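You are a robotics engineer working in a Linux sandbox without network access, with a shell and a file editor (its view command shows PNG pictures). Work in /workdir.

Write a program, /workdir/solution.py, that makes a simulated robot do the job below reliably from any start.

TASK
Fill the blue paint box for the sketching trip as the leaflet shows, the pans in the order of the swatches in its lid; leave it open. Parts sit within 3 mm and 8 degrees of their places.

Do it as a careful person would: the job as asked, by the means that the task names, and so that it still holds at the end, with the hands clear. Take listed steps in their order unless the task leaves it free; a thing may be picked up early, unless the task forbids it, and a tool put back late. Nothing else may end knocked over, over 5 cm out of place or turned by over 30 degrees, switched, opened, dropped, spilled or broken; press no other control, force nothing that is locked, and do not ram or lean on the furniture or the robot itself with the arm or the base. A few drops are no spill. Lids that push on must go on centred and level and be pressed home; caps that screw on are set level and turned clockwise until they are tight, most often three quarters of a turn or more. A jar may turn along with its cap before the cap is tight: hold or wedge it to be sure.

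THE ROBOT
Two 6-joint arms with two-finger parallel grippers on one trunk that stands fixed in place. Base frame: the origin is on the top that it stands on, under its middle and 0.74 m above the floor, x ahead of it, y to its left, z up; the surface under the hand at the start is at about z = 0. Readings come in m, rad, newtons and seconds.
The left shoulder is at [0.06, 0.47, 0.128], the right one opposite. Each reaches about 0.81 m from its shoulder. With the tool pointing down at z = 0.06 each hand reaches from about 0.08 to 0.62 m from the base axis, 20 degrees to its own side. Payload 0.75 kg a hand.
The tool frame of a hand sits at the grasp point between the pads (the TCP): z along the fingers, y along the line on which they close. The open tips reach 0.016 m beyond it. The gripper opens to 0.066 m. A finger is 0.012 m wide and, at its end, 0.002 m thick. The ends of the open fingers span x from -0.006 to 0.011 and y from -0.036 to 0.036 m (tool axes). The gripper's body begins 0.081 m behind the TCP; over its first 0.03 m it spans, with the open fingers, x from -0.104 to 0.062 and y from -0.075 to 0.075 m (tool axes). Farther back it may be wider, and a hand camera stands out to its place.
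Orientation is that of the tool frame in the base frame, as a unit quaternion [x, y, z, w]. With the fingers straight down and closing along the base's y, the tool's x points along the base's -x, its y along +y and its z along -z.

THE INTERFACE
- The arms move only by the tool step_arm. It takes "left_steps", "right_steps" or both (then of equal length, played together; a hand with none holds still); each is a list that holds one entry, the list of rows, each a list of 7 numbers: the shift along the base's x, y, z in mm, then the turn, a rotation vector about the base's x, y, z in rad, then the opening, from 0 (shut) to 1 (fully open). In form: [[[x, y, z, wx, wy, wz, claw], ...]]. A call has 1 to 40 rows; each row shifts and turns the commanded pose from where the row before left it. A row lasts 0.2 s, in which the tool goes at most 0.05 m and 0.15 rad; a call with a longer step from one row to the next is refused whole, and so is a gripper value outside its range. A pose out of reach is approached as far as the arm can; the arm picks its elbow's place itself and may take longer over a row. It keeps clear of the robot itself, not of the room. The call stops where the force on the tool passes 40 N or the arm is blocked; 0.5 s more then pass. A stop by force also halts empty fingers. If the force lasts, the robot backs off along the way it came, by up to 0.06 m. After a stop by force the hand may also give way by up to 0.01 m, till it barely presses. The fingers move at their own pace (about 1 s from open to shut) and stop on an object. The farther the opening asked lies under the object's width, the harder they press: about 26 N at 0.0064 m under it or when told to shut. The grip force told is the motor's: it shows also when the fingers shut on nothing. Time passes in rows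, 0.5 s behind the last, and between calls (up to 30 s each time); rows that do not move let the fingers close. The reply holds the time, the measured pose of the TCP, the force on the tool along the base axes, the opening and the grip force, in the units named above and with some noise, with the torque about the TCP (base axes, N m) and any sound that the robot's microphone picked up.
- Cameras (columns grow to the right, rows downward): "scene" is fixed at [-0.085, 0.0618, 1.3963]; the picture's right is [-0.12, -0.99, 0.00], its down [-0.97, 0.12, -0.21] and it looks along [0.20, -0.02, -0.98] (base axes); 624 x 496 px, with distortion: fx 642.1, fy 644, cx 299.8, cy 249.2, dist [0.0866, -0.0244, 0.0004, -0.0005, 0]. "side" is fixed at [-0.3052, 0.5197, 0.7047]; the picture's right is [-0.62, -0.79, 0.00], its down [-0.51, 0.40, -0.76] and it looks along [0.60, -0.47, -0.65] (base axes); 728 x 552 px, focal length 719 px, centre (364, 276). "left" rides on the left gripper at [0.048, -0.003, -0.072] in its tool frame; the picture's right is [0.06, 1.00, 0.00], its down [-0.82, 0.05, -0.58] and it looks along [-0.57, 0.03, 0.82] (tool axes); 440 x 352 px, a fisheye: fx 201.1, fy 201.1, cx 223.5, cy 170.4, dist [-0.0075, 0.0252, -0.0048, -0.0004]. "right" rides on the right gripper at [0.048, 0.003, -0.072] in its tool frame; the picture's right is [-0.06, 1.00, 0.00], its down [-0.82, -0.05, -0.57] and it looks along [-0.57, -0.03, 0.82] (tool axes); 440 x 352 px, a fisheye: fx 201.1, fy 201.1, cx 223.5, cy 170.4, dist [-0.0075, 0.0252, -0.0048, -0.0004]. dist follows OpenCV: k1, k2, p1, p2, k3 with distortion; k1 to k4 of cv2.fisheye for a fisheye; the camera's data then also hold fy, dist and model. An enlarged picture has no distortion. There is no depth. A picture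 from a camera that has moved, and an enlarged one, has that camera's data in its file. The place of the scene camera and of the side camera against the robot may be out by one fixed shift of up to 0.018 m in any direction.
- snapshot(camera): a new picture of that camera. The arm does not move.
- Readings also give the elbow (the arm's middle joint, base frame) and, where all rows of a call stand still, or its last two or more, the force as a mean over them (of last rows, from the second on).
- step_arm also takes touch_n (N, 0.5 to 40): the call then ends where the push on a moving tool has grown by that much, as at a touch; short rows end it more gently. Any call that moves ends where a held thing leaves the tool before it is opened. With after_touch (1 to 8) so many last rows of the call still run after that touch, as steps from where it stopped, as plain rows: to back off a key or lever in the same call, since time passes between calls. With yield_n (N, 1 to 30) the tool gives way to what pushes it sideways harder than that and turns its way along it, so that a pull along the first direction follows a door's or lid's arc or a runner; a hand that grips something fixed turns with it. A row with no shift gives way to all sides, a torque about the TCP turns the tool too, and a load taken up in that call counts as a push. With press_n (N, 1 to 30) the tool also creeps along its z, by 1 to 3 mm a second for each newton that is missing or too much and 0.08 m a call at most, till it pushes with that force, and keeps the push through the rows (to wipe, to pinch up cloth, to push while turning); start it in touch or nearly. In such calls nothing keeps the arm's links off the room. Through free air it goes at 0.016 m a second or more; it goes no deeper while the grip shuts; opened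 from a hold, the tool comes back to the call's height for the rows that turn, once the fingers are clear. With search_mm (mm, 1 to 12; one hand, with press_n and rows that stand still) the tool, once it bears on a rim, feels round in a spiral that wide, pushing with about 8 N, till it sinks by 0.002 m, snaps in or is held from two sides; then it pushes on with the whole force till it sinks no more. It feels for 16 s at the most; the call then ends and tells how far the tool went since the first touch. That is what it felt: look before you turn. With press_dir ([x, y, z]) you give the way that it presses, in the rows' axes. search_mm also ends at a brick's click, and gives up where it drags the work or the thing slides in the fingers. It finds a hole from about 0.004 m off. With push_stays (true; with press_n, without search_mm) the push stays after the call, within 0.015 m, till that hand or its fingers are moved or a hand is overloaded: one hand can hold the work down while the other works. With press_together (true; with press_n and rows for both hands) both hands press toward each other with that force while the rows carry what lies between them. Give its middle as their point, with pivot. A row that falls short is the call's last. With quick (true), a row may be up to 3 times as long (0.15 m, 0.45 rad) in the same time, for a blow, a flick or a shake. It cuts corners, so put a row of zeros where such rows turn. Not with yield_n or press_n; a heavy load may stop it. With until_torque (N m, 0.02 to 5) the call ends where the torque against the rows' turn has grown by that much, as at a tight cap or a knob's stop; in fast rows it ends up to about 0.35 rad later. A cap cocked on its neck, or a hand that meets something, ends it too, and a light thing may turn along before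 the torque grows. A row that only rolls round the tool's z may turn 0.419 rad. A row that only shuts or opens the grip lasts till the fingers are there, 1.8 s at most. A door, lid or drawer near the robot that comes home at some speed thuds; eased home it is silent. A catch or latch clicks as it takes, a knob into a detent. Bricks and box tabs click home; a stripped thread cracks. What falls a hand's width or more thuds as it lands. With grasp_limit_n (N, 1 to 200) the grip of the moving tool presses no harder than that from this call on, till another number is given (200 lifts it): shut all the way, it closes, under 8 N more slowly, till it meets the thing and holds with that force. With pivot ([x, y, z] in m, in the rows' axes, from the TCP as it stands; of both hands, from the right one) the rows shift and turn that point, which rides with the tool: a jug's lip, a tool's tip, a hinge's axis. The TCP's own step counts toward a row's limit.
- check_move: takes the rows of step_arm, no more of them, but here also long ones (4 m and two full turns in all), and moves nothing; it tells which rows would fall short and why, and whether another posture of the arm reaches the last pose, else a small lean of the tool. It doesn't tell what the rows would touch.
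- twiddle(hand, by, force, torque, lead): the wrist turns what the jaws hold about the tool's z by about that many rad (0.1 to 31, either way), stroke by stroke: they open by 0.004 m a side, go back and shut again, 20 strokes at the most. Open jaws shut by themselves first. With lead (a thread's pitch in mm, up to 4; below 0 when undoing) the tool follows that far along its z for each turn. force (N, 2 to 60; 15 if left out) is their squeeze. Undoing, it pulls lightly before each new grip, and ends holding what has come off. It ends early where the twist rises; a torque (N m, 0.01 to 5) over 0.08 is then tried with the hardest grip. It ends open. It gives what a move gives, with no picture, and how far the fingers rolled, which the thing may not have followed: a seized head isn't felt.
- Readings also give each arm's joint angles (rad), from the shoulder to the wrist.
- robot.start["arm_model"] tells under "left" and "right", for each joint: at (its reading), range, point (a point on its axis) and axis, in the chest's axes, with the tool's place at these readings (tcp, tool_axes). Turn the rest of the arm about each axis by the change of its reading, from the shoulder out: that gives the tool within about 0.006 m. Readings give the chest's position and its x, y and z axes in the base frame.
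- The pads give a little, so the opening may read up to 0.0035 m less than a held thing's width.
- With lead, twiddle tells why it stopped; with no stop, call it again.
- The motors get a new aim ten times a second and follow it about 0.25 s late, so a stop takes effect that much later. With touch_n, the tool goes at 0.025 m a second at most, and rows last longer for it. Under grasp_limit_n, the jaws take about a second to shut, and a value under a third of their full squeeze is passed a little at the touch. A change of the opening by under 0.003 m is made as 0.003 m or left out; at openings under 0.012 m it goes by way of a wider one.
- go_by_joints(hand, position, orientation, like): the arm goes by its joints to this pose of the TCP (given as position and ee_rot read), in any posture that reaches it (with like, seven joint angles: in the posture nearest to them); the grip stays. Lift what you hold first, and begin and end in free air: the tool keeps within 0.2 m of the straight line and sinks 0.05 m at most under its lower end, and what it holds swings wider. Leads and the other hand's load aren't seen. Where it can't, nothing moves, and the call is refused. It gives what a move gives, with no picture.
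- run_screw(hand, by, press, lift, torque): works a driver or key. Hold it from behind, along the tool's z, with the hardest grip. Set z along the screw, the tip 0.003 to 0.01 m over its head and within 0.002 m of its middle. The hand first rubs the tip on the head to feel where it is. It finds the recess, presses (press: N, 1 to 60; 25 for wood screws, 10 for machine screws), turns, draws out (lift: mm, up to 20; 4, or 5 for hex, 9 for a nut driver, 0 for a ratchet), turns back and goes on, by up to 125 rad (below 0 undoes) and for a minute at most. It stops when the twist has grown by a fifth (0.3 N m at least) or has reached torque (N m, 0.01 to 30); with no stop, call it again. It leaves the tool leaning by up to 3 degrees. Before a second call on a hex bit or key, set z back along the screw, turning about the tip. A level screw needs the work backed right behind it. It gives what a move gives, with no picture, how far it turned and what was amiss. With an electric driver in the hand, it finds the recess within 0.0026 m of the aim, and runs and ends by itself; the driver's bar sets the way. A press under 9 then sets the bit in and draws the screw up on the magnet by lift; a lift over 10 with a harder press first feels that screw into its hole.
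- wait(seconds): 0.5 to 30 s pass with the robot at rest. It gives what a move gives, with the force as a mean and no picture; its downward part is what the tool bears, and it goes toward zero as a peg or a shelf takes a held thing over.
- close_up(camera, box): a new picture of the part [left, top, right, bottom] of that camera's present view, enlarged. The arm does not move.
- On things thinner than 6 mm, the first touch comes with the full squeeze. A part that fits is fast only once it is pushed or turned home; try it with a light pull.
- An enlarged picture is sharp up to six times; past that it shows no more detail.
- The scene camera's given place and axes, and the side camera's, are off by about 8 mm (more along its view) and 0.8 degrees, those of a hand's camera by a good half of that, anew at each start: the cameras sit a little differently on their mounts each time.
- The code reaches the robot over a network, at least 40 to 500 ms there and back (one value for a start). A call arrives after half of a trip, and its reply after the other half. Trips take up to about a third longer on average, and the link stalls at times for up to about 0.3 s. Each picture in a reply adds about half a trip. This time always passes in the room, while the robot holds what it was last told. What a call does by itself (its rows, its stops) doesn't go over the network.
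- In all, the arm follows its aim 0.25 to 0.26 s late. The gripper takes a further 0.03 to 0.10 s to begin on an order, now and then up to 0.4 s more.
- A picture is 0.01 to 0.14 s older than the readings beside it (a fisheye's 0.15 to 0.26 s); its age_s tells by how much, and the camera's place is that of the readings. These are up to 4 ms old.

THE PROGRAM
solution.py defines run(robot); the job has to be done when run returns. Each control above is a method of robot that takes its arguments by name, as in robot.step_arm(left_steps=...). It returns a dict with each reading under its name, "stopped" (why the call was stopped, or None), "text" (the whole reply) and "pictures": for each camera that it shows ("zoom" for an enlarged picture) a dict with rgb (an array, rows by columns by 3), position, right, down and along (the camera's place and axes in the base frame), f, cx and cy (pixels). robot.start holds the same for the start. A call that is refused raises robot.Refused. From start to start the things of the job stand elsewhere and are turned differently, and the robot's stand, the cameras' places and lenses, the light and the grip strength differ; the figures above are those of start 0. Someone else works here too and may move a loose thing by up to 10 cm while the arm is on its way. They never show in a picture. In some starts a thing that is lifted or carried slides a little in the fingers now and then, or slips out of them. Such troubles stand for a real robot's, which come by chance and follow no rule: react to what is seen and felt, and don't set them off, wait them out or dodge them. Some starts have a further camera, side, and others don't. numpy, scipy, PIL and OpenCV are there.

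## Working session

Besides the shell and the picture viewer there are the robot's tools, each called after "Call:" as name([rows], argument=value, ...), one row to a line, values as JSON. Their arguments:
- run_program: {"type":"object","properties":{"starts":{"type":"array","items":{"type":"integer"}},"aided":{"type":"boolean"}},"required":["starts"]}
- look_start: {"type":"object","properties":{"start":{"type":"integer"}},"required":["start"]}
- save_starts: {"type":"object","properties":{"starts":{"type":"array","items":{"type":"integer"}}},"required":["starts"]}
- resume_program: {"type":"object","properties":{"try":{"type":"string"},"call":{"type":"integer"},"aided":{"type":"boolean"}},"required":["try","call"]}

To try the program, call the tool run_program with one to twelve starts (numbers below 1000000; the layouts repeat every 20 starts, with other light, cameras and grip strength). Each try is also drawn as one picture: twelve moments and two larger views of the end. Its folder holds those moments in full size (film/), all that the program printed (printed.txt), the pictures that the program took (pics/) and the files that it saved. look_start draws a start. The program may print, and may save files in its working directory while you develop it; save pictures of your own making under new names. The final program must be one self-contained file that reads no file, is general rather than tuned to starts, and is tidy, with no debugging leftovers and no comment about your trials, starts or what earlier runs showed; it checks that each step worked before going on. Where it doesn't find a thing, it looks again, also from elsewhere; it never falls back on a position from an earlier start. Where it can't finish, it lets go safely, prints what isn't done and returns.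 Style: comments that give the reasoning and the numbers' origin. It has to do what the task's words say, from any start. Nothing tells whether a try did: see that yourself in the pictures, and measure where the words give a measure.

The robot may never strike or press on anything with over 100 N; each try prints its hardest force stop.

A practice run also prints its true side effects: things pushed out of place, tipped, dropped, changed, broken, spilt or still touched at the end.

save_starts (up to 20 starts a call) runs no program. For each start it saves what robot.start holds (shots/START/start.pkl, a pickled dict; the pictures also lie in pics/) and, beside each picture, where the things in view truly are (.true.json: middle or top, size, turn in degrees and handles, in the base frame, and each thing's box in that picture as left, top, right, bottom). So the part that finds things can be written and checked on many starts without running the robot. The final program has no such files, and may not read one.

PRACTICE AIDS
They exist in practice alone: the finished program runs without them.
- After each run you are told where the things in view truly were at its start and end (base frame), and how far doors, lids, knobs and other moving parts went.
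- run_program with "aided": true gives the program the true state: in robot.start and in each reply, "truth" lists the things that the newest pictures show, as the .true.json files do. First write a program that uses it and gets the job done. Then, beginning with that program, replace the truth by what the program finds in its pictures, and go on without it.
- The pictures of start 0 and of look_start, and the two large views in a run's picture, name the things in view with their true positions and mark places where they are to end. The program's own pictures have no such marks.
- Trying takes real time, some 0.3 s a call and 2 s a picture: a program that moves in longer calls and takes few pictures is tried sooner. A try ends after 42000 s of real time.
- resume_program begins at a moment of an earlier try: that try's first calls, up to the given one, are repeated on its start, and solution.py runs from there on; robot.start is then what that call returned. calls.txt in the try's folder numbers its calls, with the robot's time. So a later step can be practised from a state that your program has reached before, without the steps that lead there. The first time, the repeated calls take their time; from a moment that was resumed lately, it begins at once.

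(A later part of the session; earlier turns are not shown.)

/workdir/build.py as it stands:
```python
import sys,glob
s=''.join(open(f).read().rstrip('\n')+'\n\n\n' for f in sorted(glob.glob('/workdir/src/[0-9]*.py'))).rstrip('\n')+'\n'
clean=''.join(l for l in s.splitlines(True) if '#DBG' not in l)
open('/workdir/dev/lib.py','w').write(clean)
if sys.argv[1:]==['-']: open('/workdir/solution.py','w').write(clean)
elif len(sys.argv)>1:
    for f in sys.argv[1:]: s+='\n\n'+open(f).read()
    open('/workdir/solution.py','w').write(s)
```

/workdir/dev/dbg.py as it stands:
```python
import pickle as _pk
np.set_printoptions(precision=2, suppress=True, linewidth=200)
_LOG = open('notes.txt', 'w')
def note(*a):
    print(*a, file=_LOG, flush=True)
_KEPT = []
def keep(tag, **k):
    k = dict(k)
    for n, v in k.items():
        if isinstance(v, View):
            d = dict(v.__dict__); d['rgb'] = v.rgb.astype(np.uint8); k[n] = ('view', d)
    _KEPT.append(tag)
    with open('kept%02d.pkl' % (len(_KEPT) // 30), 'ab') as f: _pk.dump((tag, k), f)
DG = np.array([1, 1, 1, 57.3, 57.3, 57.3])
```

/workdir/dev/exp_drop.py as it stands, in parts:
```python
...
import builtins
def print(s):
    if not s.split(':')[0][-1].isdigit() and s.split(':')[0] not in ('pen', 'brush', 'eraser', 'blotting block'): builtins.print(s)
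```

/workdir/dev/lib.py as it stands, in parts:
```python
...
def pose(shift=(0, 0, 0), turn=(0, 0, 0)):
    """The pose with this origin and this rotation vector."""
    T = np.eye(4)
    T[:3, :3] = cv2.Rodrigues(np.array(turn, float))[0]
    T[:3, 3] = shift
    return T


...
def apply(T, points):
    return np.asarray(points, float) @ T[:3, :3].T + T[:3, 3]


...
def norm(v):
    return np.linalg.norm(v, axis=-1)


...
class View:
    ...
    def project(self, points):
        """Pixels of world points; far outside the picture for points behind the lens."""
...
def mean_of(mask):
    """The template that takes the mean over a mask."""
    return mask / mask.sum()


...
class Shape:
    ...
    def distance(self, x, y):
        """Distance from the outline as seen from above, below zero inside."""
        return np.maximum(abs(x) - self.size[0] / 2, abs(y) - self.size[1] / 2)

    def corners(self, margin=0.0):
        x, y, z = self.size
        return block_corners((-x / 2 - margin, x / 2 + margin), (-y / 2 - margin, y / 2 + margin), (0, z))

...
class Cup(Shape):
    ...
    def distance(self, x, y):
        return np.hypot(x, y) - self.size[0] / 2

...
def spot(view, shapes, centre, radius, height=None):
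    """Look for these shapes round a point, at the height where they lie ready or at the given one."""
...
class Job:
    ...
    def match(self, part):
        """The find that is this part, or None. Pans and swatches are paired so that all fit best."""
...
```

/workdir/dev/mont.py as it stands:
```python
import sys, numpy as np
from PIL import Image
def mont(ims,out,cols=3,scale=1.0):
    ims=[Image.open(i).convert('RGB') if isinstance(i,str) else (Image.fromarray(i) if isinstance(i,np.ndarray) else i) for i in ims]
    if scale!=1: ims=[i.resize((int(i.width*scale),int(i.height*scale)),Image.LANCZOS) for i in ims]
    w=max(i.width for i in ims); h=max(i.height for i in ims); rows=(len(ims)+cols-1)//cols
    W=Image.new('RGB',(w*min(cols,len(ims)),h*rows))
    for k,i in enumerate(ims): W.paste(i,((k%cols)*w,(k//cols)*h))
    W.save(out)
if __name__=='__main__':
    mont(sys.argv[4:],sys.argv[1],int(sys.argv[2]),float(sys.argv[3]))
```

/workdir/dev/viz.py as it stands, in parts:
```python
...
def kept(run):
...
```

Call:
run_program(starts=[0,5,13,16], aided=true)

```text
start 0: the program crashed; ended at 9 s after 4 calls; force stops 0; side effects: none; picture: runs/024_start0/film.png
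truly, at the start (base frame, m): blue paint box middle [0.314, -0.035, 0.008], turned -89.0 degrees; large yellow paint pan middle [0.189, 0.063, 0.006], turned 73.0 degrees; large orange paint pan middle [0.147, 0.331, 0.006], turned 47.0 degrees; large red paint pan middle [0.251, 0.278, 0.006], turned 68.0 degrees; large pink paint pan middle [0.086, 0.253, 0.006], turned -174.0 degrees; large purple paint pan middle [0.363, 0.329, 0.006], turned 67.0 degrees; large blue paint pan middle [0.369, 0.249, 0.006], turned -129.0 degrees; large teal paint pan middle [0.278, 0.156, 0.006], turned 117.0 degrees; large green paint pan middle [0.279, 0.22, 0.006], turned 80.0 degrees; large beige paint pan middle [0.058, 0.138, 0.006], turned 64.0 degrees; large brown paint pan middle [0.464, 0.144, 0.006], turned -142.0 degrees; large grey paint pan middle [0.413, 0.291, 0.006], turned -94.0 degrees; large black paint pan middle [0.392, 0.146, 0.006], turned 129.0 degrees; little water cup middle [0.146, -0.07, 0.011], turned 39.0 degrees; little water cup middle [0.43, -0.363, 0.011], turned 175.0 degrees; blotting block middle [0.216, -0.277, 0.01], turned -99.0 degrees
truly, at the end (base frame, m): blue paint box middle [0.314, -0.035, 0.008], turned -89.0 degrees; large yellow paint pan middle [0.189, 0.063, 0.006], turned 73.0 degrees; large orange paint pan middle [0.147, 0.331, 0.006], turned 47.0 degrees; large red paint pan middle [0.251, 0.278, 0.006], turned 68.0 degrees; large pink paint pan middle [0.086, 0.253, 0.006], turned -174.0 degrees; large purple paint pan middle [0.363, 0.329, 0.006], turned 67.0 degrees; large blue paint pan middle [0.369, 0.249, 0.006], turned -129.0 degrees; large teal paint pan middle [0.278, 0.156, 0.006], turned 117.0 degrees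; large green paint pan middle [0.279, 0.22, 0.006], turned 80.0 degrees; large beige paint pan middle [0.058, 0.138, 0.006], turned 64.0 degrees; large brown paint pan middle [0.464, 0.144, 0.006], turned -142.0 degrees; large grey paint pan middle [0.413, 0.291, 0.006], turned -94.0 degrees; large black paint pan middle [0.392, 0.146, 0.006], turned 129.0 degrees; little water cup middle [0.146, -0.07, 0.011], turned 39.0 degrees; little water cup middle [0.43, -0.363, 0.011], turned 175.0 degrees; blotting block middle [0.216, -0.277, 0.01], turned -99.0 degrees
Traceback (most recent call last):
  File "solution.py", line 1817, in run
    job.run()
    ~~~~~~~^^
  File "solution.py", line 1793, in run
    self.find_box()
    ~~~~~~~~~~~~~^^
  File "solution.py", line 1357, in find_box
    self.room.find_box()
    ~~~~~~~~~~~~~~~~~~^^
  File "solution.py", line 1196, in find_box
    note("find_box", round(fit.share, 2), fit.count, twist_of(fit.pose))  #DBG
    ~~~~^^^^^^^^^^^^^^^^^^^^^^^^^^^^^^^^^^^^^^^^^^^^^^^^^^^^^^^^^^^^^^^^
  File "solution.py", line 1828, in note
    print(*a, file=_LOG, flush=True)
    ~~~~~^^^^^^^^^^^^^^^^^^^^^^^^^^^
TypeError: print() got an unexpected keyword argument 'file'

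start 5: the program crashed; ended at 8 s after 4 calls; force stops 0; side effects: none; picture: runs/024_start5/film.png
truly, at the start (base frame, m): blue paint box middle [0.26, 0.01, 0.008], turned -90.0 degrees; large yellow paint pan middle [0.102, 0.286, 0.006], turned 145.0 degrees; large orange paint pan middle [0.245, 0.227, 0.006], turned -74.0 degrees; large red paint pan middle [0.299, 0.389, 0.006], turned 37.0 degrees; large pink paint pan middle [0.359, 0.205, 0.006], turned 141.0 degrees; large purple paint pan middle [0.143, -0.025, 0.006], turned -12.0 degrees; large blue paint pan middle [0.06, 0.067, 0.006], turned 6.0 degrees; large teal paint pan middle [0.223, 0.36, 0.006], turned 5.0 degrees; large green paint pan middle [0.297, 0.26, 0.006], turned 167.0 degrees; large beige paint pan middle [0.456, 0.167, 0.006], turned -21.0 degrees; large brown paint pan middle [0.214, 0.311, 0.006], turned -159.0 degrees; large grey paint pan middle [0.268, 0.174, 0.006], turned 158.0 degrees; large black paint pan middle [0.108, 0.083, 0.006], turned 140.0 degrees; little water cup middle [0.289, -0.345, 0.011], turned 0.0 degrees; little water cup middle [0.108, -0.102, 0.011], turned 95.0 degrees; blotting block middle [0.341, -0.147, 0.01], turned -102.0 degrees
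truly, at the end (base frame, m): blue paint box middle [0.26, 0.01, 0.008], turned -90.0 degrees; large yellow paint pan middle [0.102, 0.286, 0.006], turned 145.0 degrees; large orange paint pan middle [0.245, 0.227, 0.006], turned -74.0 degrees; large red paint pan middle [0.299, 0.389, 0.006], turned 37.0 degrees; large pink paint pan middle [0.359, 0.205, 0.006], turned 141.0 degrees; large purple paint pan middle [0.143, -0.025, 0.006], turned -12.0 degrees; large blue paint pan middle [0.06, 0.067, 0.006], turned 6.0 degrees; large teal paint pan middle [0.223, 0.36, 0.006], turned 5.0 degrees; large green paint pan middle [0.297, 0.26, 0.006], turned 167.0 degrees; large beige paint pan middle [0.456, 0.167, 0.006], turned -21.0 degrees; large brown paint pan middle [0.214, 0.311, 0.006], turned -159.0 degrees; large grey paint pan middle [0.268, 0.174, 0.006], turned 158.0 degrees; large black paint pan middle [0.108, 0.083, 0.006], turned 140.0 degrees; little water cup middle [0.289, -0.345, 0.011], turned 0.0 degrees; little water cup middle [0.108, -0.102, 0.011], turned 95.0 degrees; blotting block middle [0.341, -0.147, 0.01], turned -102.0 degrees
Traceback (most recent call last):
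  File "solution.py", line 1817, in run
    job.run()
    ~~~~~~~^^
  File "solution.py", line 1793, in run
    self.find_box()
    ~~~~~~~~~~~~~^^
  File "solution.py", line 1357, in find_box
    self.room.find_box()
    ~~~~~~~~~~~~~~~~~~^^
  File "solution.py", line 1196, in find_box
    note("find_box", round(fit.share, 2), fit.count, twist_of(fit.pose))  #DBG
    ~~~~^^^^^^^^^^^^^^^^^^^^^^^^^^^^^^^^^^^^^^^^^^^^^^^^^^^^^^^^^^^^^^^^
  File "solution.py", line 1828, in note
    print(*a, file=_LOG, flush=True)
    ~~~~~^^^^^^^^^^^^^^^^^^^^^^^^^^^
TypeError: print() got an unexpected keyword argument 'file'

start 13: the program crashed; ended at 9 s after 4 calls; force stops 0; side effects: none; picture: runs/024_start13/film.png
truly, at the start (base frame, m): blue paint box middle [0.183, -0.033, 0.008], turned -103.0 degrees; large yellow paint pan middle [0.139, 0.27, 0.006], turned -106.0 degrees; large orange paint pan middle [0.172, 0.153, 0.006], turned -130.0 degrees; large red paint pan middle [0.359, 0.095, 0.006], turned 140.0 degrees; large pink paint pan middle [0.314, 0.277, 0.006], turned 20.0 degrees; large purple paint pan middle [0.361, 0.366, 0.006], turned 66.0 degrees; large blue paint pan middle [0.061, 0.304, 0.006], turned 158.0 degrees; large teal paint pan middle [0.106, 0.173, 0.006], turned 164.0 degrees; large green paint pan middle [0.276, 0.38, 0.006], turned -41.0 degrees; large beige paint pan middle [0.258, 0.249, 0.006], turned 99.0 degrees; large brown paint pan middle [0.042, 0.248, 0.006], turned -69.0 degrees; large grey paint pan middle [0.366, 0.175, 0.006], turned -101.0 degrees; large black paint pan middle [0.246, 0.135, 0.006], turned 7.0 degrees; little water cup middle [0.027, -0.21, 0.011], turned -7.0 degrees;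 little water cup middle [0.009, -0.285, 0.011], turned 127.0 degrees; blotting block middle [0.264, -0.356, 0.01], turned 110.0 degrees
truly, at the end (base frame, m): blue paint box middle [0.183, -0.033, 0.008], turned -103.0 degrees; large yellow paint pan middle [0.139, 0.27, 0.006], turned -106.0 degrees; large orange paint pan middle [0.172, 0.153, 0.006], turned -130.0 degrees; large red paint pan middle [0.359, 0.095, 0.006], turned 140.0 degrees; large pink paint pan middle [0.314, 0.277, 0.006], turned 20.0 degrees; large purple paint pan middle [0.361, 0.366, 0.006], turned 66.0 degrees; large blue paint pan middle [0.061, 0.304, 0.006], turned 158.0 degrees; large teal paint pan middle [0.106, 0.173, 0.006], turned 164.0 degrees; large green paint pan middle [0.276, 0.38, 0.006], turned -41.0 degrees; large beige paint pan middle [0.258, 0.249, 0.006], turned 99.0 degrees; large brown paint pan middle [0.042, 0.248, 0.006], turned -69.0 degrees; large grey paint pan middle [0.366, 0.175, 0.006], turned -101.0 degrees; large black paint pan middle [0.246, 0.135, 0.006], turned 7.0 degrees; little water cup middle [0.027, -0.21, 0.011], turned -7.0 degrees; little water cup middle [0.009, -0.285, 0.011], turned 127.0 degrees; blotting block middle [0.264, -0.356, 0.01], turned 110.0 degrees
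Traceback (most recent call last):
  File "solution.py", line 1817, in run
    job.run()
    ~~~~~~~^^
  File "solution.py", line 1793, in run
    self.find_box()
    ~~~~~~~~~~~~~^^
  File "solution.py", line 1357, in find_box
    self.room.find_box()
    ~~~~~~~~~~~~~~~~~~^^
  File "solution.py", line 1196, in find_box
    note("find_box", round(fit.share, 2), fit.count, twist_of(fit.pose))  #DBG
    ~~~~^^^^^^^^^^^^^^^^^^^^^^^^^^^^^^^^^^^^^^^^^^^^^^^^^^^^^^^^^^^^^^^^
  File "solution.py", line 1828, in note
    print(*a, file=_LOG, flush=True)
    ~~~~~^^^^^^^^^^^^^^^^^^^^^^^^^^^
TypeError: print() got an unexpected keyword argument 'file'

start 16: the program crashed; ended at 8 s after 4 calls; force stops 0; side effects: none; picture: runs/024_start16/film.png
truly, at the start (base frame, m): blue paint box middle [0.288, -0.041, 0.008], turned -95.0 degrees; large yellow paint pan middle [0.356, 0.25, 0.006], turned -8.0 degrees; large orange paint pan middle [0.283, 0.367, 0.006], turned -177.0 degrees; large red paint pan middle [0.404, 0.385, 0.006], turned 12.0 degrees; large pink paint pan middle [0.38, 0.123, 0.006], turned -15.0 degrees; large purple paint pan middle [0.252, 0.219, 0.006], turned 112.0 degrees; large blue paint pan middle [0.212, 0.38, 0.006], turned 115.0 degrees; large teal paint pan middle [0.335, 0.158, 0.006], turned 91.0 degrees; large green paint pan middle [0.231, 0.128, 0.006], turned -42.0 degrees; large beige paint pan middle [0.451, 0.248, 0.006], turned 138.0 degrees; large brown paint pan middle [0.12, 0.317, 0.006], turned -95.0 degrees; large grey paint pan middle [0.281, 0.271, 0.006], turned 30.0 degrees; large black paint pan middle [0.431, 0.187, 0.006], turned 124.0 degrees; little water cup middle [0.479, -0.366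, 0.011], turned 162.0 degrees; little water cup middle [0.224, -0.392, 0.011], turned 60.0 degrees; blotting block middle [0.403, -0.214, 0.01], turned 68.0 degrees
truly, at the end (base frame, m): blue paint box middle [0.288, -0.041, 0.008], turned -95.0 degrees; large yellow paint pan middle [0.356, 0.25, 0.006], turned -8.0 degrees; large orange paint pan middle [0.283, 0.367, 0.006], turned -177.0 degrees; large red paint pan middle [0.404, 0.385, 0.006], turned 12.0 degrees; large pink paint pan middle [0.38, 0.123, 0.006], turned -15.0 degrees; large purple paint pan middle [0.252, 0.219, 0.006], turned 112.0 degrees; large blue paint pan middle [0.212, 0.38, 0.006], turned 115.0 degrees; large teal paint pan middle [0.335, 0.158, 0.006], turned 91.0 degrees; large green paint pan middle [0.231, 0.128, 0.006], turned -42.0 degrees; large beige paint pan middle [0.451, 0.248, 0.006], turned 138.0 degrees; large brown paint pan middle [0.12, 0.317, 0.006], turned -95.0 degrees; large grey paint pan middle [0.281, 0.271, 0.006], turned 30.0 degrees; large black paint pan middle [0.431, 0.187, 0.006], turned 124.0 degrees; little water cup middle [0.479, -0.366, 0.011], turned 162.0 degrees; little water cup middle [0.224, -0.392, 0.011], turned 60.0 degrees; blotting block middle [0.403, -0.214, 0.01], turned 68.0 degrees
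Traceback (most recent call last):
  File "solution.py", line 1817, in run
    job.run()
    ~~~~~~~^^
  File "solution.py", line 1793, in run
    self.find_box()
    ~~~~~~~~~~~~~^^
  File "solution.py", line 1357, in find_box
    self.room.find_box()
    ~~~~~~~~~~~~~~~~~~^^
  File "solution.py", line 1196, in find_box
    note("find_box", round(fit.share, 2), fit.count, twist_of(fit.pose))  #DBG
    ~~~~^^^^^^^^^^^^^^^^^^^^^^^^^^^^^^^^^^^^^^^^^^^^^^^^^^^^^^^^^^^^^^^^
  File "solution.py", line 1828, in note
    print(*a, file=_LOG, flush=True)
    ~~~~~^^^^^^^^^^^^^^^^^^^^^^^^^^^
TypeError: print() got an unexpected keyword argument 'file'
```

```bash
cd /workdir; python3 - <<'E'
s=open('dev/exp_drop.py').read(); s=s[:s.index('def print(s)')]+'''def print(*a, **k):
    if k or a[0].startswith(('Not', 'The', 'Stop')): builtins.print(*a, **k)
'''
open('dev/exp_drop.py','w').write(s)
E
python3 build.py dev/dbg.py dev/exp_drop.py
```

```text
(no output)
```

Call:
run_program(starts=[0,5,13,16], aided=true)

```text
start 0: the program ran to its end; ended at 3915 s after 1330 calls; force stops 0; side effects: none; picture: runs/025_start0/film.png
truly, at the start (base frame, m): blue paint box middle [0.314, -0.035, 0.008], turned -89.0 degrees; large yellow paint pan middle [0.189, 0.063, 0.006], turned 73.0 degrees; large orange paint pan middle [0.147, 0.331, 0.006], turned 47.0 degrees; large red paint pan middle [0.251, 0.278, 0.006], turned 68.0 degrees; large pink paint pan middle [0.086, 0.253, 0.006], turned -174.0 degrees; large purple paint pan middle [0.363, 0.329, 0.006], turned 67.0 degrees; large blue paint pan middle [0.369, 0.249, 0.006], turned -129.0 degrees; large teal paint pan middle [0.278, 0.156, 0.006], turned 117.0 degrees; large green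 paint pan middle [0.279, 0.22, 0.006], turned 80.0 degrees; large beige paint pan middle [0.058, 0.138, 0.006], turned 64.0 degrees; large brown paint pan middle [0.464, 0.144, 0.006], turned -142.0 degrees; large grey paint pan middle [0.413, 0.291, 0.006], turned -94.0 degrees; large black paint pan middle [0.392, 0.146, 0.006], turned 129.0 degrees; little water cup middle [0.146, -0.07, 0.011], turned 39.0 degrees; little water cup middle [0.43, -0.363, 0.011], turned 175.0 degrees; blotting block middle [0.216, -0.277, 0.01], turned -99.0 degrees
truly, at the end (base frame, m): blue paint box middle [0.315, -0.034, 0.008], turned -89.0 degrees; large yellow paint pan middle [0.363, 0.057, 0.018], turned -89.0 degrees; large orange paint pan middle [0.363, 0.033, 0.018], turned 90.0 degrees; large red paint pan middle [0.364, 0.009, 0.018], turned 91.0 degrees; large pink paint pan middle [0.364, -0.015, 0.018], turned 91.0 degrees; large purple paint pan middle [0.364, -0.039, 0.018], turned 91.0 degrees; large blue paint pan middle [0.366, -0.063, 0.018], turned -89.0 degrees; large teal paint pan middle [0.315, 0.056, 0.018], turned -88.0 degrees; large green paint pan middle [0.315, 0.032, 0.018], turned -89.0 degrees; large beige paint pan middle [0.278, 0.015, 0.026], turned -99.0 degrees; large brown paint pan middle [0.316, -0.016, 0.018], turned -89.0 degrees; large grey paint pan middle [0.317, -0.04, 0.018], turned -89.0 degrees; large black paint pan middle [0.317, -0.064, 0.018], turned -89.0 degrees; little water cup middle [0.321, -0.114, 0.017], turned 12.0 degrees; little water cup middle [0.364, -0.114, 0.017], turned 84.0 degrees; blotting block middle [0.268, -0.09, 0.018], turned -89.0 degrees
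Not in place: paint pan 9, pen

start 5: the program ran to its end; ended at 7976 s after 2465 calls; force stops 0; side effects: none; picture: runs/025_start5/film.png
truly, at the start (base frame, m): blue paint box middle [0.26, 0.01, 0.008], turned -90.0 degrees; large yellow paint pan middle [0.102, 0.286, 0.006], turned 145.0 degrees; large orange paint pan middle [0.245, 0.227, 0.006], turned -74.0 degrees; large red paint pan middle [0.299, 0.389, 0.006], turned 37.0 degrees; large pink paint pan middle [0.359, 0.205, 0.006], turned 141.0 degrees; large purple paint pan middle [0.143, -0.025, 0.006], turned -12.0 degrees; large blue paint pan middle [0.06, 0.067, 0.006], turned 6.0 degrees; large teal paint pan middle [0.223, 0.36, 0.006], turned 5.0 degrees; large green paint pan middle [0.297, 0.26, 0.006], turned 167.0 degrees; large beige paint pan middle [0.456, 0.167, 0.006], turned -21.0 degrees; large brown paint pan middle [0.214, 0.311, 0.006], turned -159.0 degrees; large grey paint pan middle [0.268, 0.174, 0.006], turned 158.0 degrees; large black paint pan middle [0.108, 0.083, 0.006], turned 140.0 degrees; little water cup middle [0.289, -0.345, 0.011], turned 0.0 degrees; little water cup middle [0.108, -0.102, 0.011], turned 95.0 degrees; blotting block middle [0.341, -0.147, 0.01], turned -102.0 degrees
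truly, at the end (base frame, m): blue paint box middle [0.261, 0.01, 0.008], turned -90.0 degrees; large yellow paint pan middle [0.256, 0.135, 0.01], turned -132.0 degrees; large orange paint pan middle [0.311, 0.076, 0.018], turned 90.0 degrees; large red paint pan middle [0.311, 0.052, 0.018], turned -90.0 degrees; large pink paint pan middle [0.311, 0.028, 0.018], turned -89.0 degrees; large purple paint pan middle [0.221, -0.042, 0.022], turned -87.0 degrees; large blue paint pan middle [0.31, -0.02, 0.018], turned 90.0 degrees; large teal paint pan middle [0.263, 0.1, 0.018], turned -91.0 degrees; large green paint pan middle [0.326, 0.15, 0.01], turned -77.0 degrees; large beige paint pan middle [0.311, 0.1, 0.018], turned 90.0 degrees; large brown paint pan middle [0.187, 0.147, 0.006], turned 67.0 degrees; large grey paint pan middle [0.262, 0.004, 0.018], turned -90.0 degrees; large black paint pan middle [0.262, -0.02, 0.018], turned -90.0 degrees; little water cup middle [0.309, -0.07, 0.017], turned -128.0 degrees; little water cup middle [0.265, -0.07, 0.017], turned 6.0 degrees; blotting block middle [0.112, 0.066, 0.011], turned 163.0 degrees
Not in place: paint pan 5, paint pan 8, paint pan 9, paint pan 10, blotting block, eraser, brush

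start 13: the program ran to its end; ended at 9529 s after 2520 calls; force stops 0; side effects: none; picture: runs/025_start13/film.png
truly, at the start (base frame, m): blue paint box middle [0.183, -0.033, 0.008], turned -103.0 degrees; large yellow paint pan middle [0.139, 0.27, 0.006], turned -106.0 degrees; large orange paint pan middle [0.172, 0.153, 0.006], turned -130.0 degrees; large red paint pan middle [0.359, 0.095, 0.006], turned 140.0 degrees; large pink paint pan middle [0.314, 0.277, 0.006], turned 20.0 degrees; large purple paint pan middle [0.361, 0.366, 0.006], turned 66.0 degrees; large blue paint pan middle [0.061, 0.304, 0.006], turned 158.0 degrees; large teal paint pan middle [0.106, 0.173, 0.006], turned 164.0 degrees; large green paint pan middle [0.276, 0.38, 0.006], turned -41.0 degrees; large beige paint pan middle [0.258, 0.249, 0.006], turned 99.0 degrees; large brown paint pan middle [0.042, 0.248, 0.006], turned -69.0 degrees; large grey paint pan middle [0.366, 0.175, 0.006], turned -101.0 degrees; large black paint pan middle [0.246, 0.135, 0.006], turned 7.0 degrees; little water cup middle [0.027, -0.21, 0.011], turned -7.0 degrees; little water cup middle [0.009, -0.285, 0.011], turned 127.0 degrees; blotting block middle [0.264, -0.356, 0.01], turned 110.0 degrees
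truly, at the end (base frame, m): blue paint box middle [0.182, -0.035, 0.008], turned -103.0 degrees; large yellow paint pan middle [0.251, 0.042, 0.018], turned 77.0 degrees; large orange paint pan middle [0.217, 0.162, 0.01], turned 111.0 degrees; large red paint pan middle [0.24, -0.005, 0.018], turned -103.0 degrees; large pink paint pan middle [0.253, 0.107, 0.006], turned 88.0 degrees; large purple paint pan middle [0.229, -0.052, 0.018], turned -104.0 degrees; large blue paint pan middle [0.174, 0.171, 0.01], turned 161.0 degrees; large teal paint pan middle [0.204, 0.053, 0.018], turned 77.0 degrees; large green paint pan middle [0.176, 0.028, 0.023], turned -75.0 degrees; large beige paint pan middle [0.194, 0.01, 0.021], turned -98.0 degrees; large brown paint pan middle [0.188, -0.017, 0.018], turned 77.0 degrees; large grey paint pan middle [0.183, -0.041, 0.018], turned -103.0 degrees; large black paint pan middle [0.246, 0.135, 0.006], turned 7.0 degrees; little water cup middle [0.168, -0.114, 0.017], turned -78.0 degrees; little water cup middle [0.211, -0.123, 0.017], turned 3.0 degrees; blotting block middle [0.123, -0.075, 0.018], turned 77.0 degrees
Not in place: paint pan 2, paint pan 4, paint pan 6, paint pan 8, paint pan 9, paint pan 12, pen

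start 16: the program ran to its end; ended at 4720 s after 1681 calls; force stops 0; side effects: none; picture: runs/025_start16/film.png
truly, at the start (base frame, m): blue paint box middle [0.288, -0.041, 0.008], turned -95.0 degrees; large yellow paint pan middle [0.356, 0.25, 0.006], turned -8.0 degrees; large orange paint pan middle [0.283, 0.367, 0.006], turned -177.0 degrees; large red paint pan middle [0.404, 0.385, 0.006], turned 12.0 degrees; large pink paint pan middle [0.38, 0.123, 0.006], turned -15.0 degrees; large purple paint pan middle [0.252, 0.219, 0.006], turned 112.0 degrees; large blue paint pan middle [0.212, 0.38, 0.006], turned 115.0 degrees; large teal paint pan middle [0.335, 0.158, 0.006], turned 91.0 degrees; large green paint pan middle [0.231, 0.128, 0.006], turned -42.0 degrees; large beige paint pan middle [0.451, 0.248, 0.006], turned 138.0 degrees; large brown paint pan middle [0.12, 0.317, 0.006], turned -95.0 degrees; large grey paint pan middle [0.281, 0.271, 0.006], turned 30.0 degrees; large black paint pan middle [0.431, 0.187, 0.006], turned 124.0 degrees; little water cup middle [0.479, -0.366, 0.011], turned 162.0 degrees; little water cup middle [0.224, -0.392, 0.011], turned 60.0 degrees; blotting block middle [0.403, -0.214, 0.01], turned 68.0 degrees
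truly, at the end (base frame, m): blue paint box middle [0.288, -0.042, 0.008], turned -96.0 degrees; large yellow paint pan middle [0.347, 0.043, 0.018], turned -96.0 degrees; large orange paint pan middle [0.345, 0.019, 0.018], turned 84.0 degrees; large red paint pan middle [0.378, 0.297, 0.01], turned 4.0 degrees; large pink paint pan middle [0.339, -0.029, 0.018], turned -96.0 degrees; large purple paint pan middle [0.338, -0.053, 0.018], turned 85.0 degrees; large blue paint pan middle [0.335, -0.077, 0.018], turned 85.0 degrees; large teal paint pan middle [0.267, 0.189, 0.01], turned -102.0 degrees; large green paint pan middle [0.297, 0.023, 0.018], turned 85.0 degrees; large beige paint pan middle [0.295, -0.001, 0.018], turned 84.0 degrees; large brown paint pan middle [0.292, -0.024, 0.018], turned 84.0 degrees; large grey paint pan middle [0.29, -0.049, 0.018], turned 84.0 degrees; large black paint pan middle [0.287, -0.072, 0.018], turned 84.0 degrees; little water cup middle [0.285, -0.123, 0.017], turned -30.0 degrees; little water cup middle [0.328, -0.126, 0.017], turned -31.0 degrees; blotting block middle [0.235, -0.092, 0.018], turned 84.0 degrees
Not in place: paint pan 3, paint pan 7
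```

```bash
cd /workdir
cat > dev/t65.py <<'E'
import glob,re,sys
for f in sorted(glob.glob('/workdir/runs/%s_start*/notes.txt'%sys.argv[1])):
    R={}; name=None
    for l in open(f):
        if l.startswith('final'): break
        if re.match(r'(paint|water|blott|eraser|pen|brush)',l): name=l.strip().replace('paint pan ','p').replace('water cup ','c')[:4]; R.setdefault(name,dict(n=0,t=[],d=''))['n']+=1
        m=re.match(r'DROP (\d+) (\d+) \[(.*)\]',l)
        if m: R[name]['d']='%s/%s z%.0f'%(m[1],m[2],float(m[3].split()[2]))
        if l.startswith('TROUBLE') and 'practice' not in l: R[name]['t'].append(l.split()[-1][:5])
    print(f.split('/')[3],' | '.join(f"{n} {r['d']} x{r['n']} {','.join(dict.fromkeys(r['t']))}" for n,r in R.items()))
E
python3 dev/t65.py 025; cd dev; cat > t66.py <<'E'
from viz import *
import glob,sys
ims=[]
for d in sorted(glob.glob('../runs/%s_start*'%sys.argv[1])):
    K=[k for k in kept(d.split('/')[-1]) if k['tag']=='trouble scene']; ims.append(K[-1]['view'].rgb.astype(np.uint8))
mont(ims,'m.png',2,1)
E
python3 t66.py 025
```

```text
025_start0 p1 2/4 z30 x2  | p2 10/13 z31 x2  | p3 23/29 z45 x2  | p4 3/26 z36 x2  | p5 1/2 z29 x2  | p6 4/18 z48 x2  | p7 6/28 z47 x2  | p8 2/30 z41 x2  | p9 27/34 z47 x5 found | p10 22/30 z49 x3  | p11 1/2 z26 x2  | p12 3/5 z30 x2  | c1 5/24 z43 x2  | c2 1/2 z27 x2  | blot 25/31 z43 x2  | eras 23/34 z46 x2  | pen 10/15 z49 x5 it | brus 8/9 z40 x2 
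025_start13 p1 1/2 z29 x2  | p2 19/30 z49 x5 found | p3 24/25 z36 x2  | p4 26/35 z46 x5 found | p5 3/4 z29 x2  | p6 12/26 z41 x5 found | p7 8/29 z48 x2  | p8 28/31 z39 x5 found | p9 3/4 z30 x5 found | p10 2/3 z30 x2  | p11 32/50 z47 x3  | p12  x5 it | c1 10/24 z40 x2  | c2 1/2 z29 x2  | blot 2/7 z33 x3  | eras 2/27 z33 x2  | pen 14/18 z42 x5 it,sent | brus 4/17 z54 x2 
025_start16 p1 9/22 z47 x2  | p2 2/29 z33 x2  | p3 8/23 z49 x5 found | p4 1/2 z24 x2  | p5 21/27 z42 x2  | p6 22/30 z44 x2  | p7 23/32 z47 x5 found | p8 2/3 z30 x2  | p9 6/29 z51 x2  | p10 0/1 z29 x2  | p11 6/19 z47 x2  | p12 11/29 z46 x2  | c1 2/3 z28 x2  | c2 11/17 z43 x2  | blot 7/13 z45 x2  | eras 2/3 z29 x2  | pen 5/10 z41 x4 it | brus 12/15 z41 x2 
025_start5 p1 27/37 z46 x2  | p2 3/4 z31 x3 seen | p3 5/36 z49 x2  | p4 2/3 z33 x2  | p5 16/30 z46 x5 found | p6 5/22 z44 x2  | p7 2/3 z29 x2  | p8 19/25 z48 x5 found | p9  x5 found | p10 19/34 z47 x5 found | p11 3/4 z29 x2  | p12 4/5 z31 x2  | c1 12/23 z41 x2  | c2 5/12 z41 x2  | blot 9/12 z46 x5 one,finge,seen | eras 12/16 z41 x5 seen | pen 7/18 z50 x2  | brus 8/16 z50 x5 it
```

View /workdir/dev/m.png

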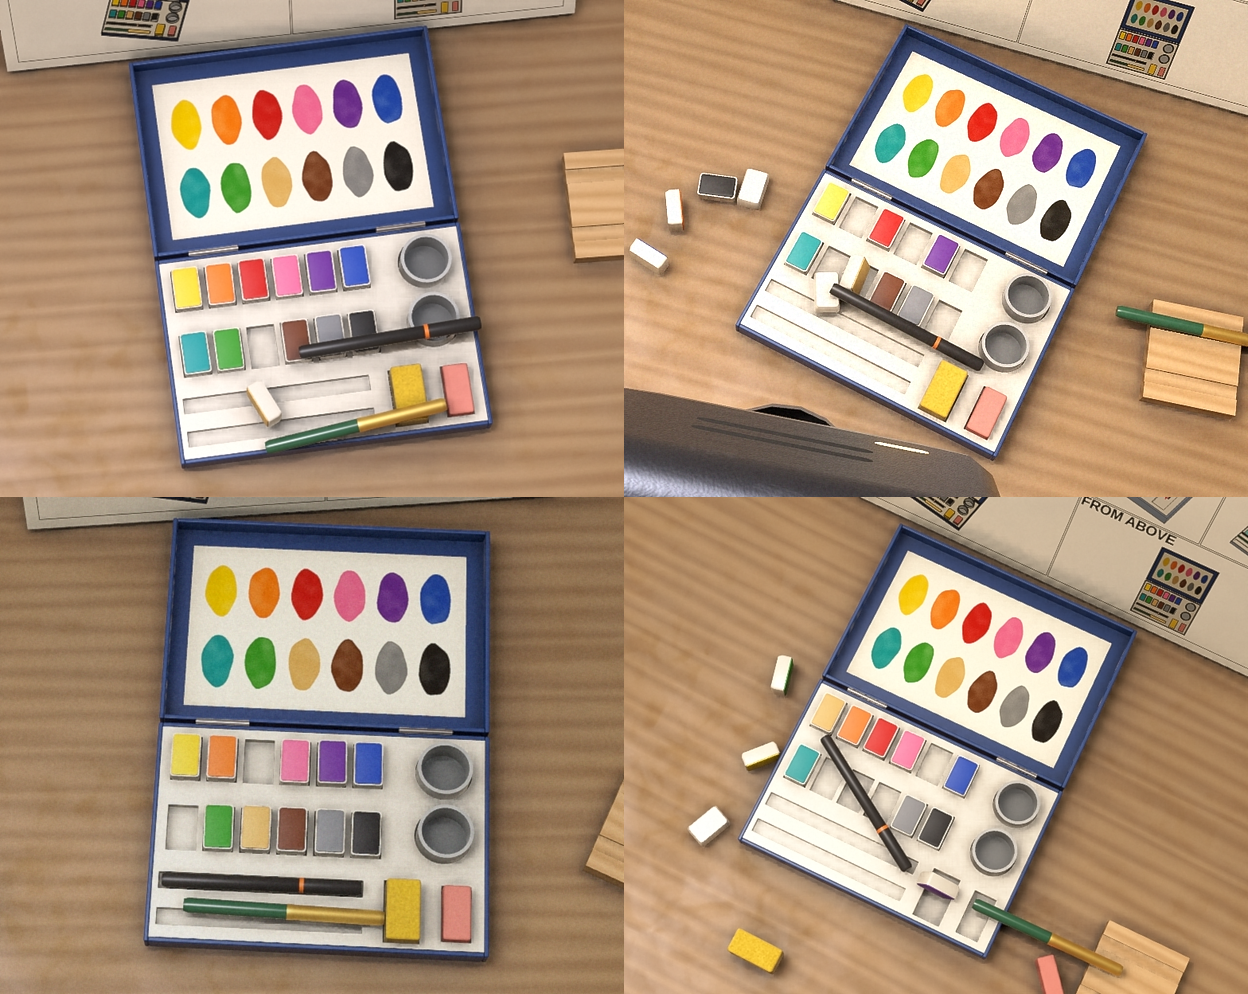

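```bash
cd /workdir
cd dev; cat > t67.py <<'E'
from viz import *
import glob,sys
class Tipped(Shape):
    cell,least_score=0.8,0.45
    def __init__(s,size): s.size=size
    def pattern(self, rgb, x, y):
        pale = cv2.GaussianBlur(rgb.min(2),(0,0),0.8) + 1
        white = np.clip((pale / cv2.dilate(pale, np.ones((15, 15))) - 0.86) / 0.08, 0, 1) * (rgb.min(2) > 0.72 * rgb.max(2))
        d = self.distance(x, y)
        ring = (d > 0.8) & (d < 3)
        ends = abs(y) > self.size[1] / 2
        return [white], [mean_of(d < -1.5) - (mean_of(ring & ends & (abs(x)<self.size[0]/2)) + mean_of(ring & ~ends)) / 2]
A,B=Tipped((12,30,19)),Tipped((19,30,12))
ims=[]
for d in sorted(glob.glob('../runs/025_start*')):
    K=kept(d.split('/')[-1]); v=[k for k in K if k['tag']=='trouble scene'][-1]['view']; box=[k for k in K if k['tag']=='end'][-1]['B']
    im=v.rgb.astype(np.uint8).copy()
    F=spot(v,[A,B],box[:3,3],240,8); G=[]
    for f in sorted(F,key=lambda f:-f.score):
        if any(norm(f.pose[:2,3]-g.pose[:2,3])<15 for g in G): continue
        G.append(f); p=v.project(apply(f.pose,f.shape.corners()[1::2]))[[0,1,3,2]]
        cv2.polylines(im,[np.rint(p).astype(np.int32)],True,(255,0,255) if f.shape is A else (0,160,0),1); cv2.putText(im,'%.0f'%(f.score*100),tuple(p.max(0).astype(int).tolist()),0,.45,(200,0,0),1)
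    c=v.project(box[:3,3]).astype(int); ims.append(cv2.getRectSubPix(im,(480,300),(float(c[0]-50),float(c[1]-30))))
mont(ims,'m.png',2,1)
E
python3 t67.py
```

```text
(no output)
```

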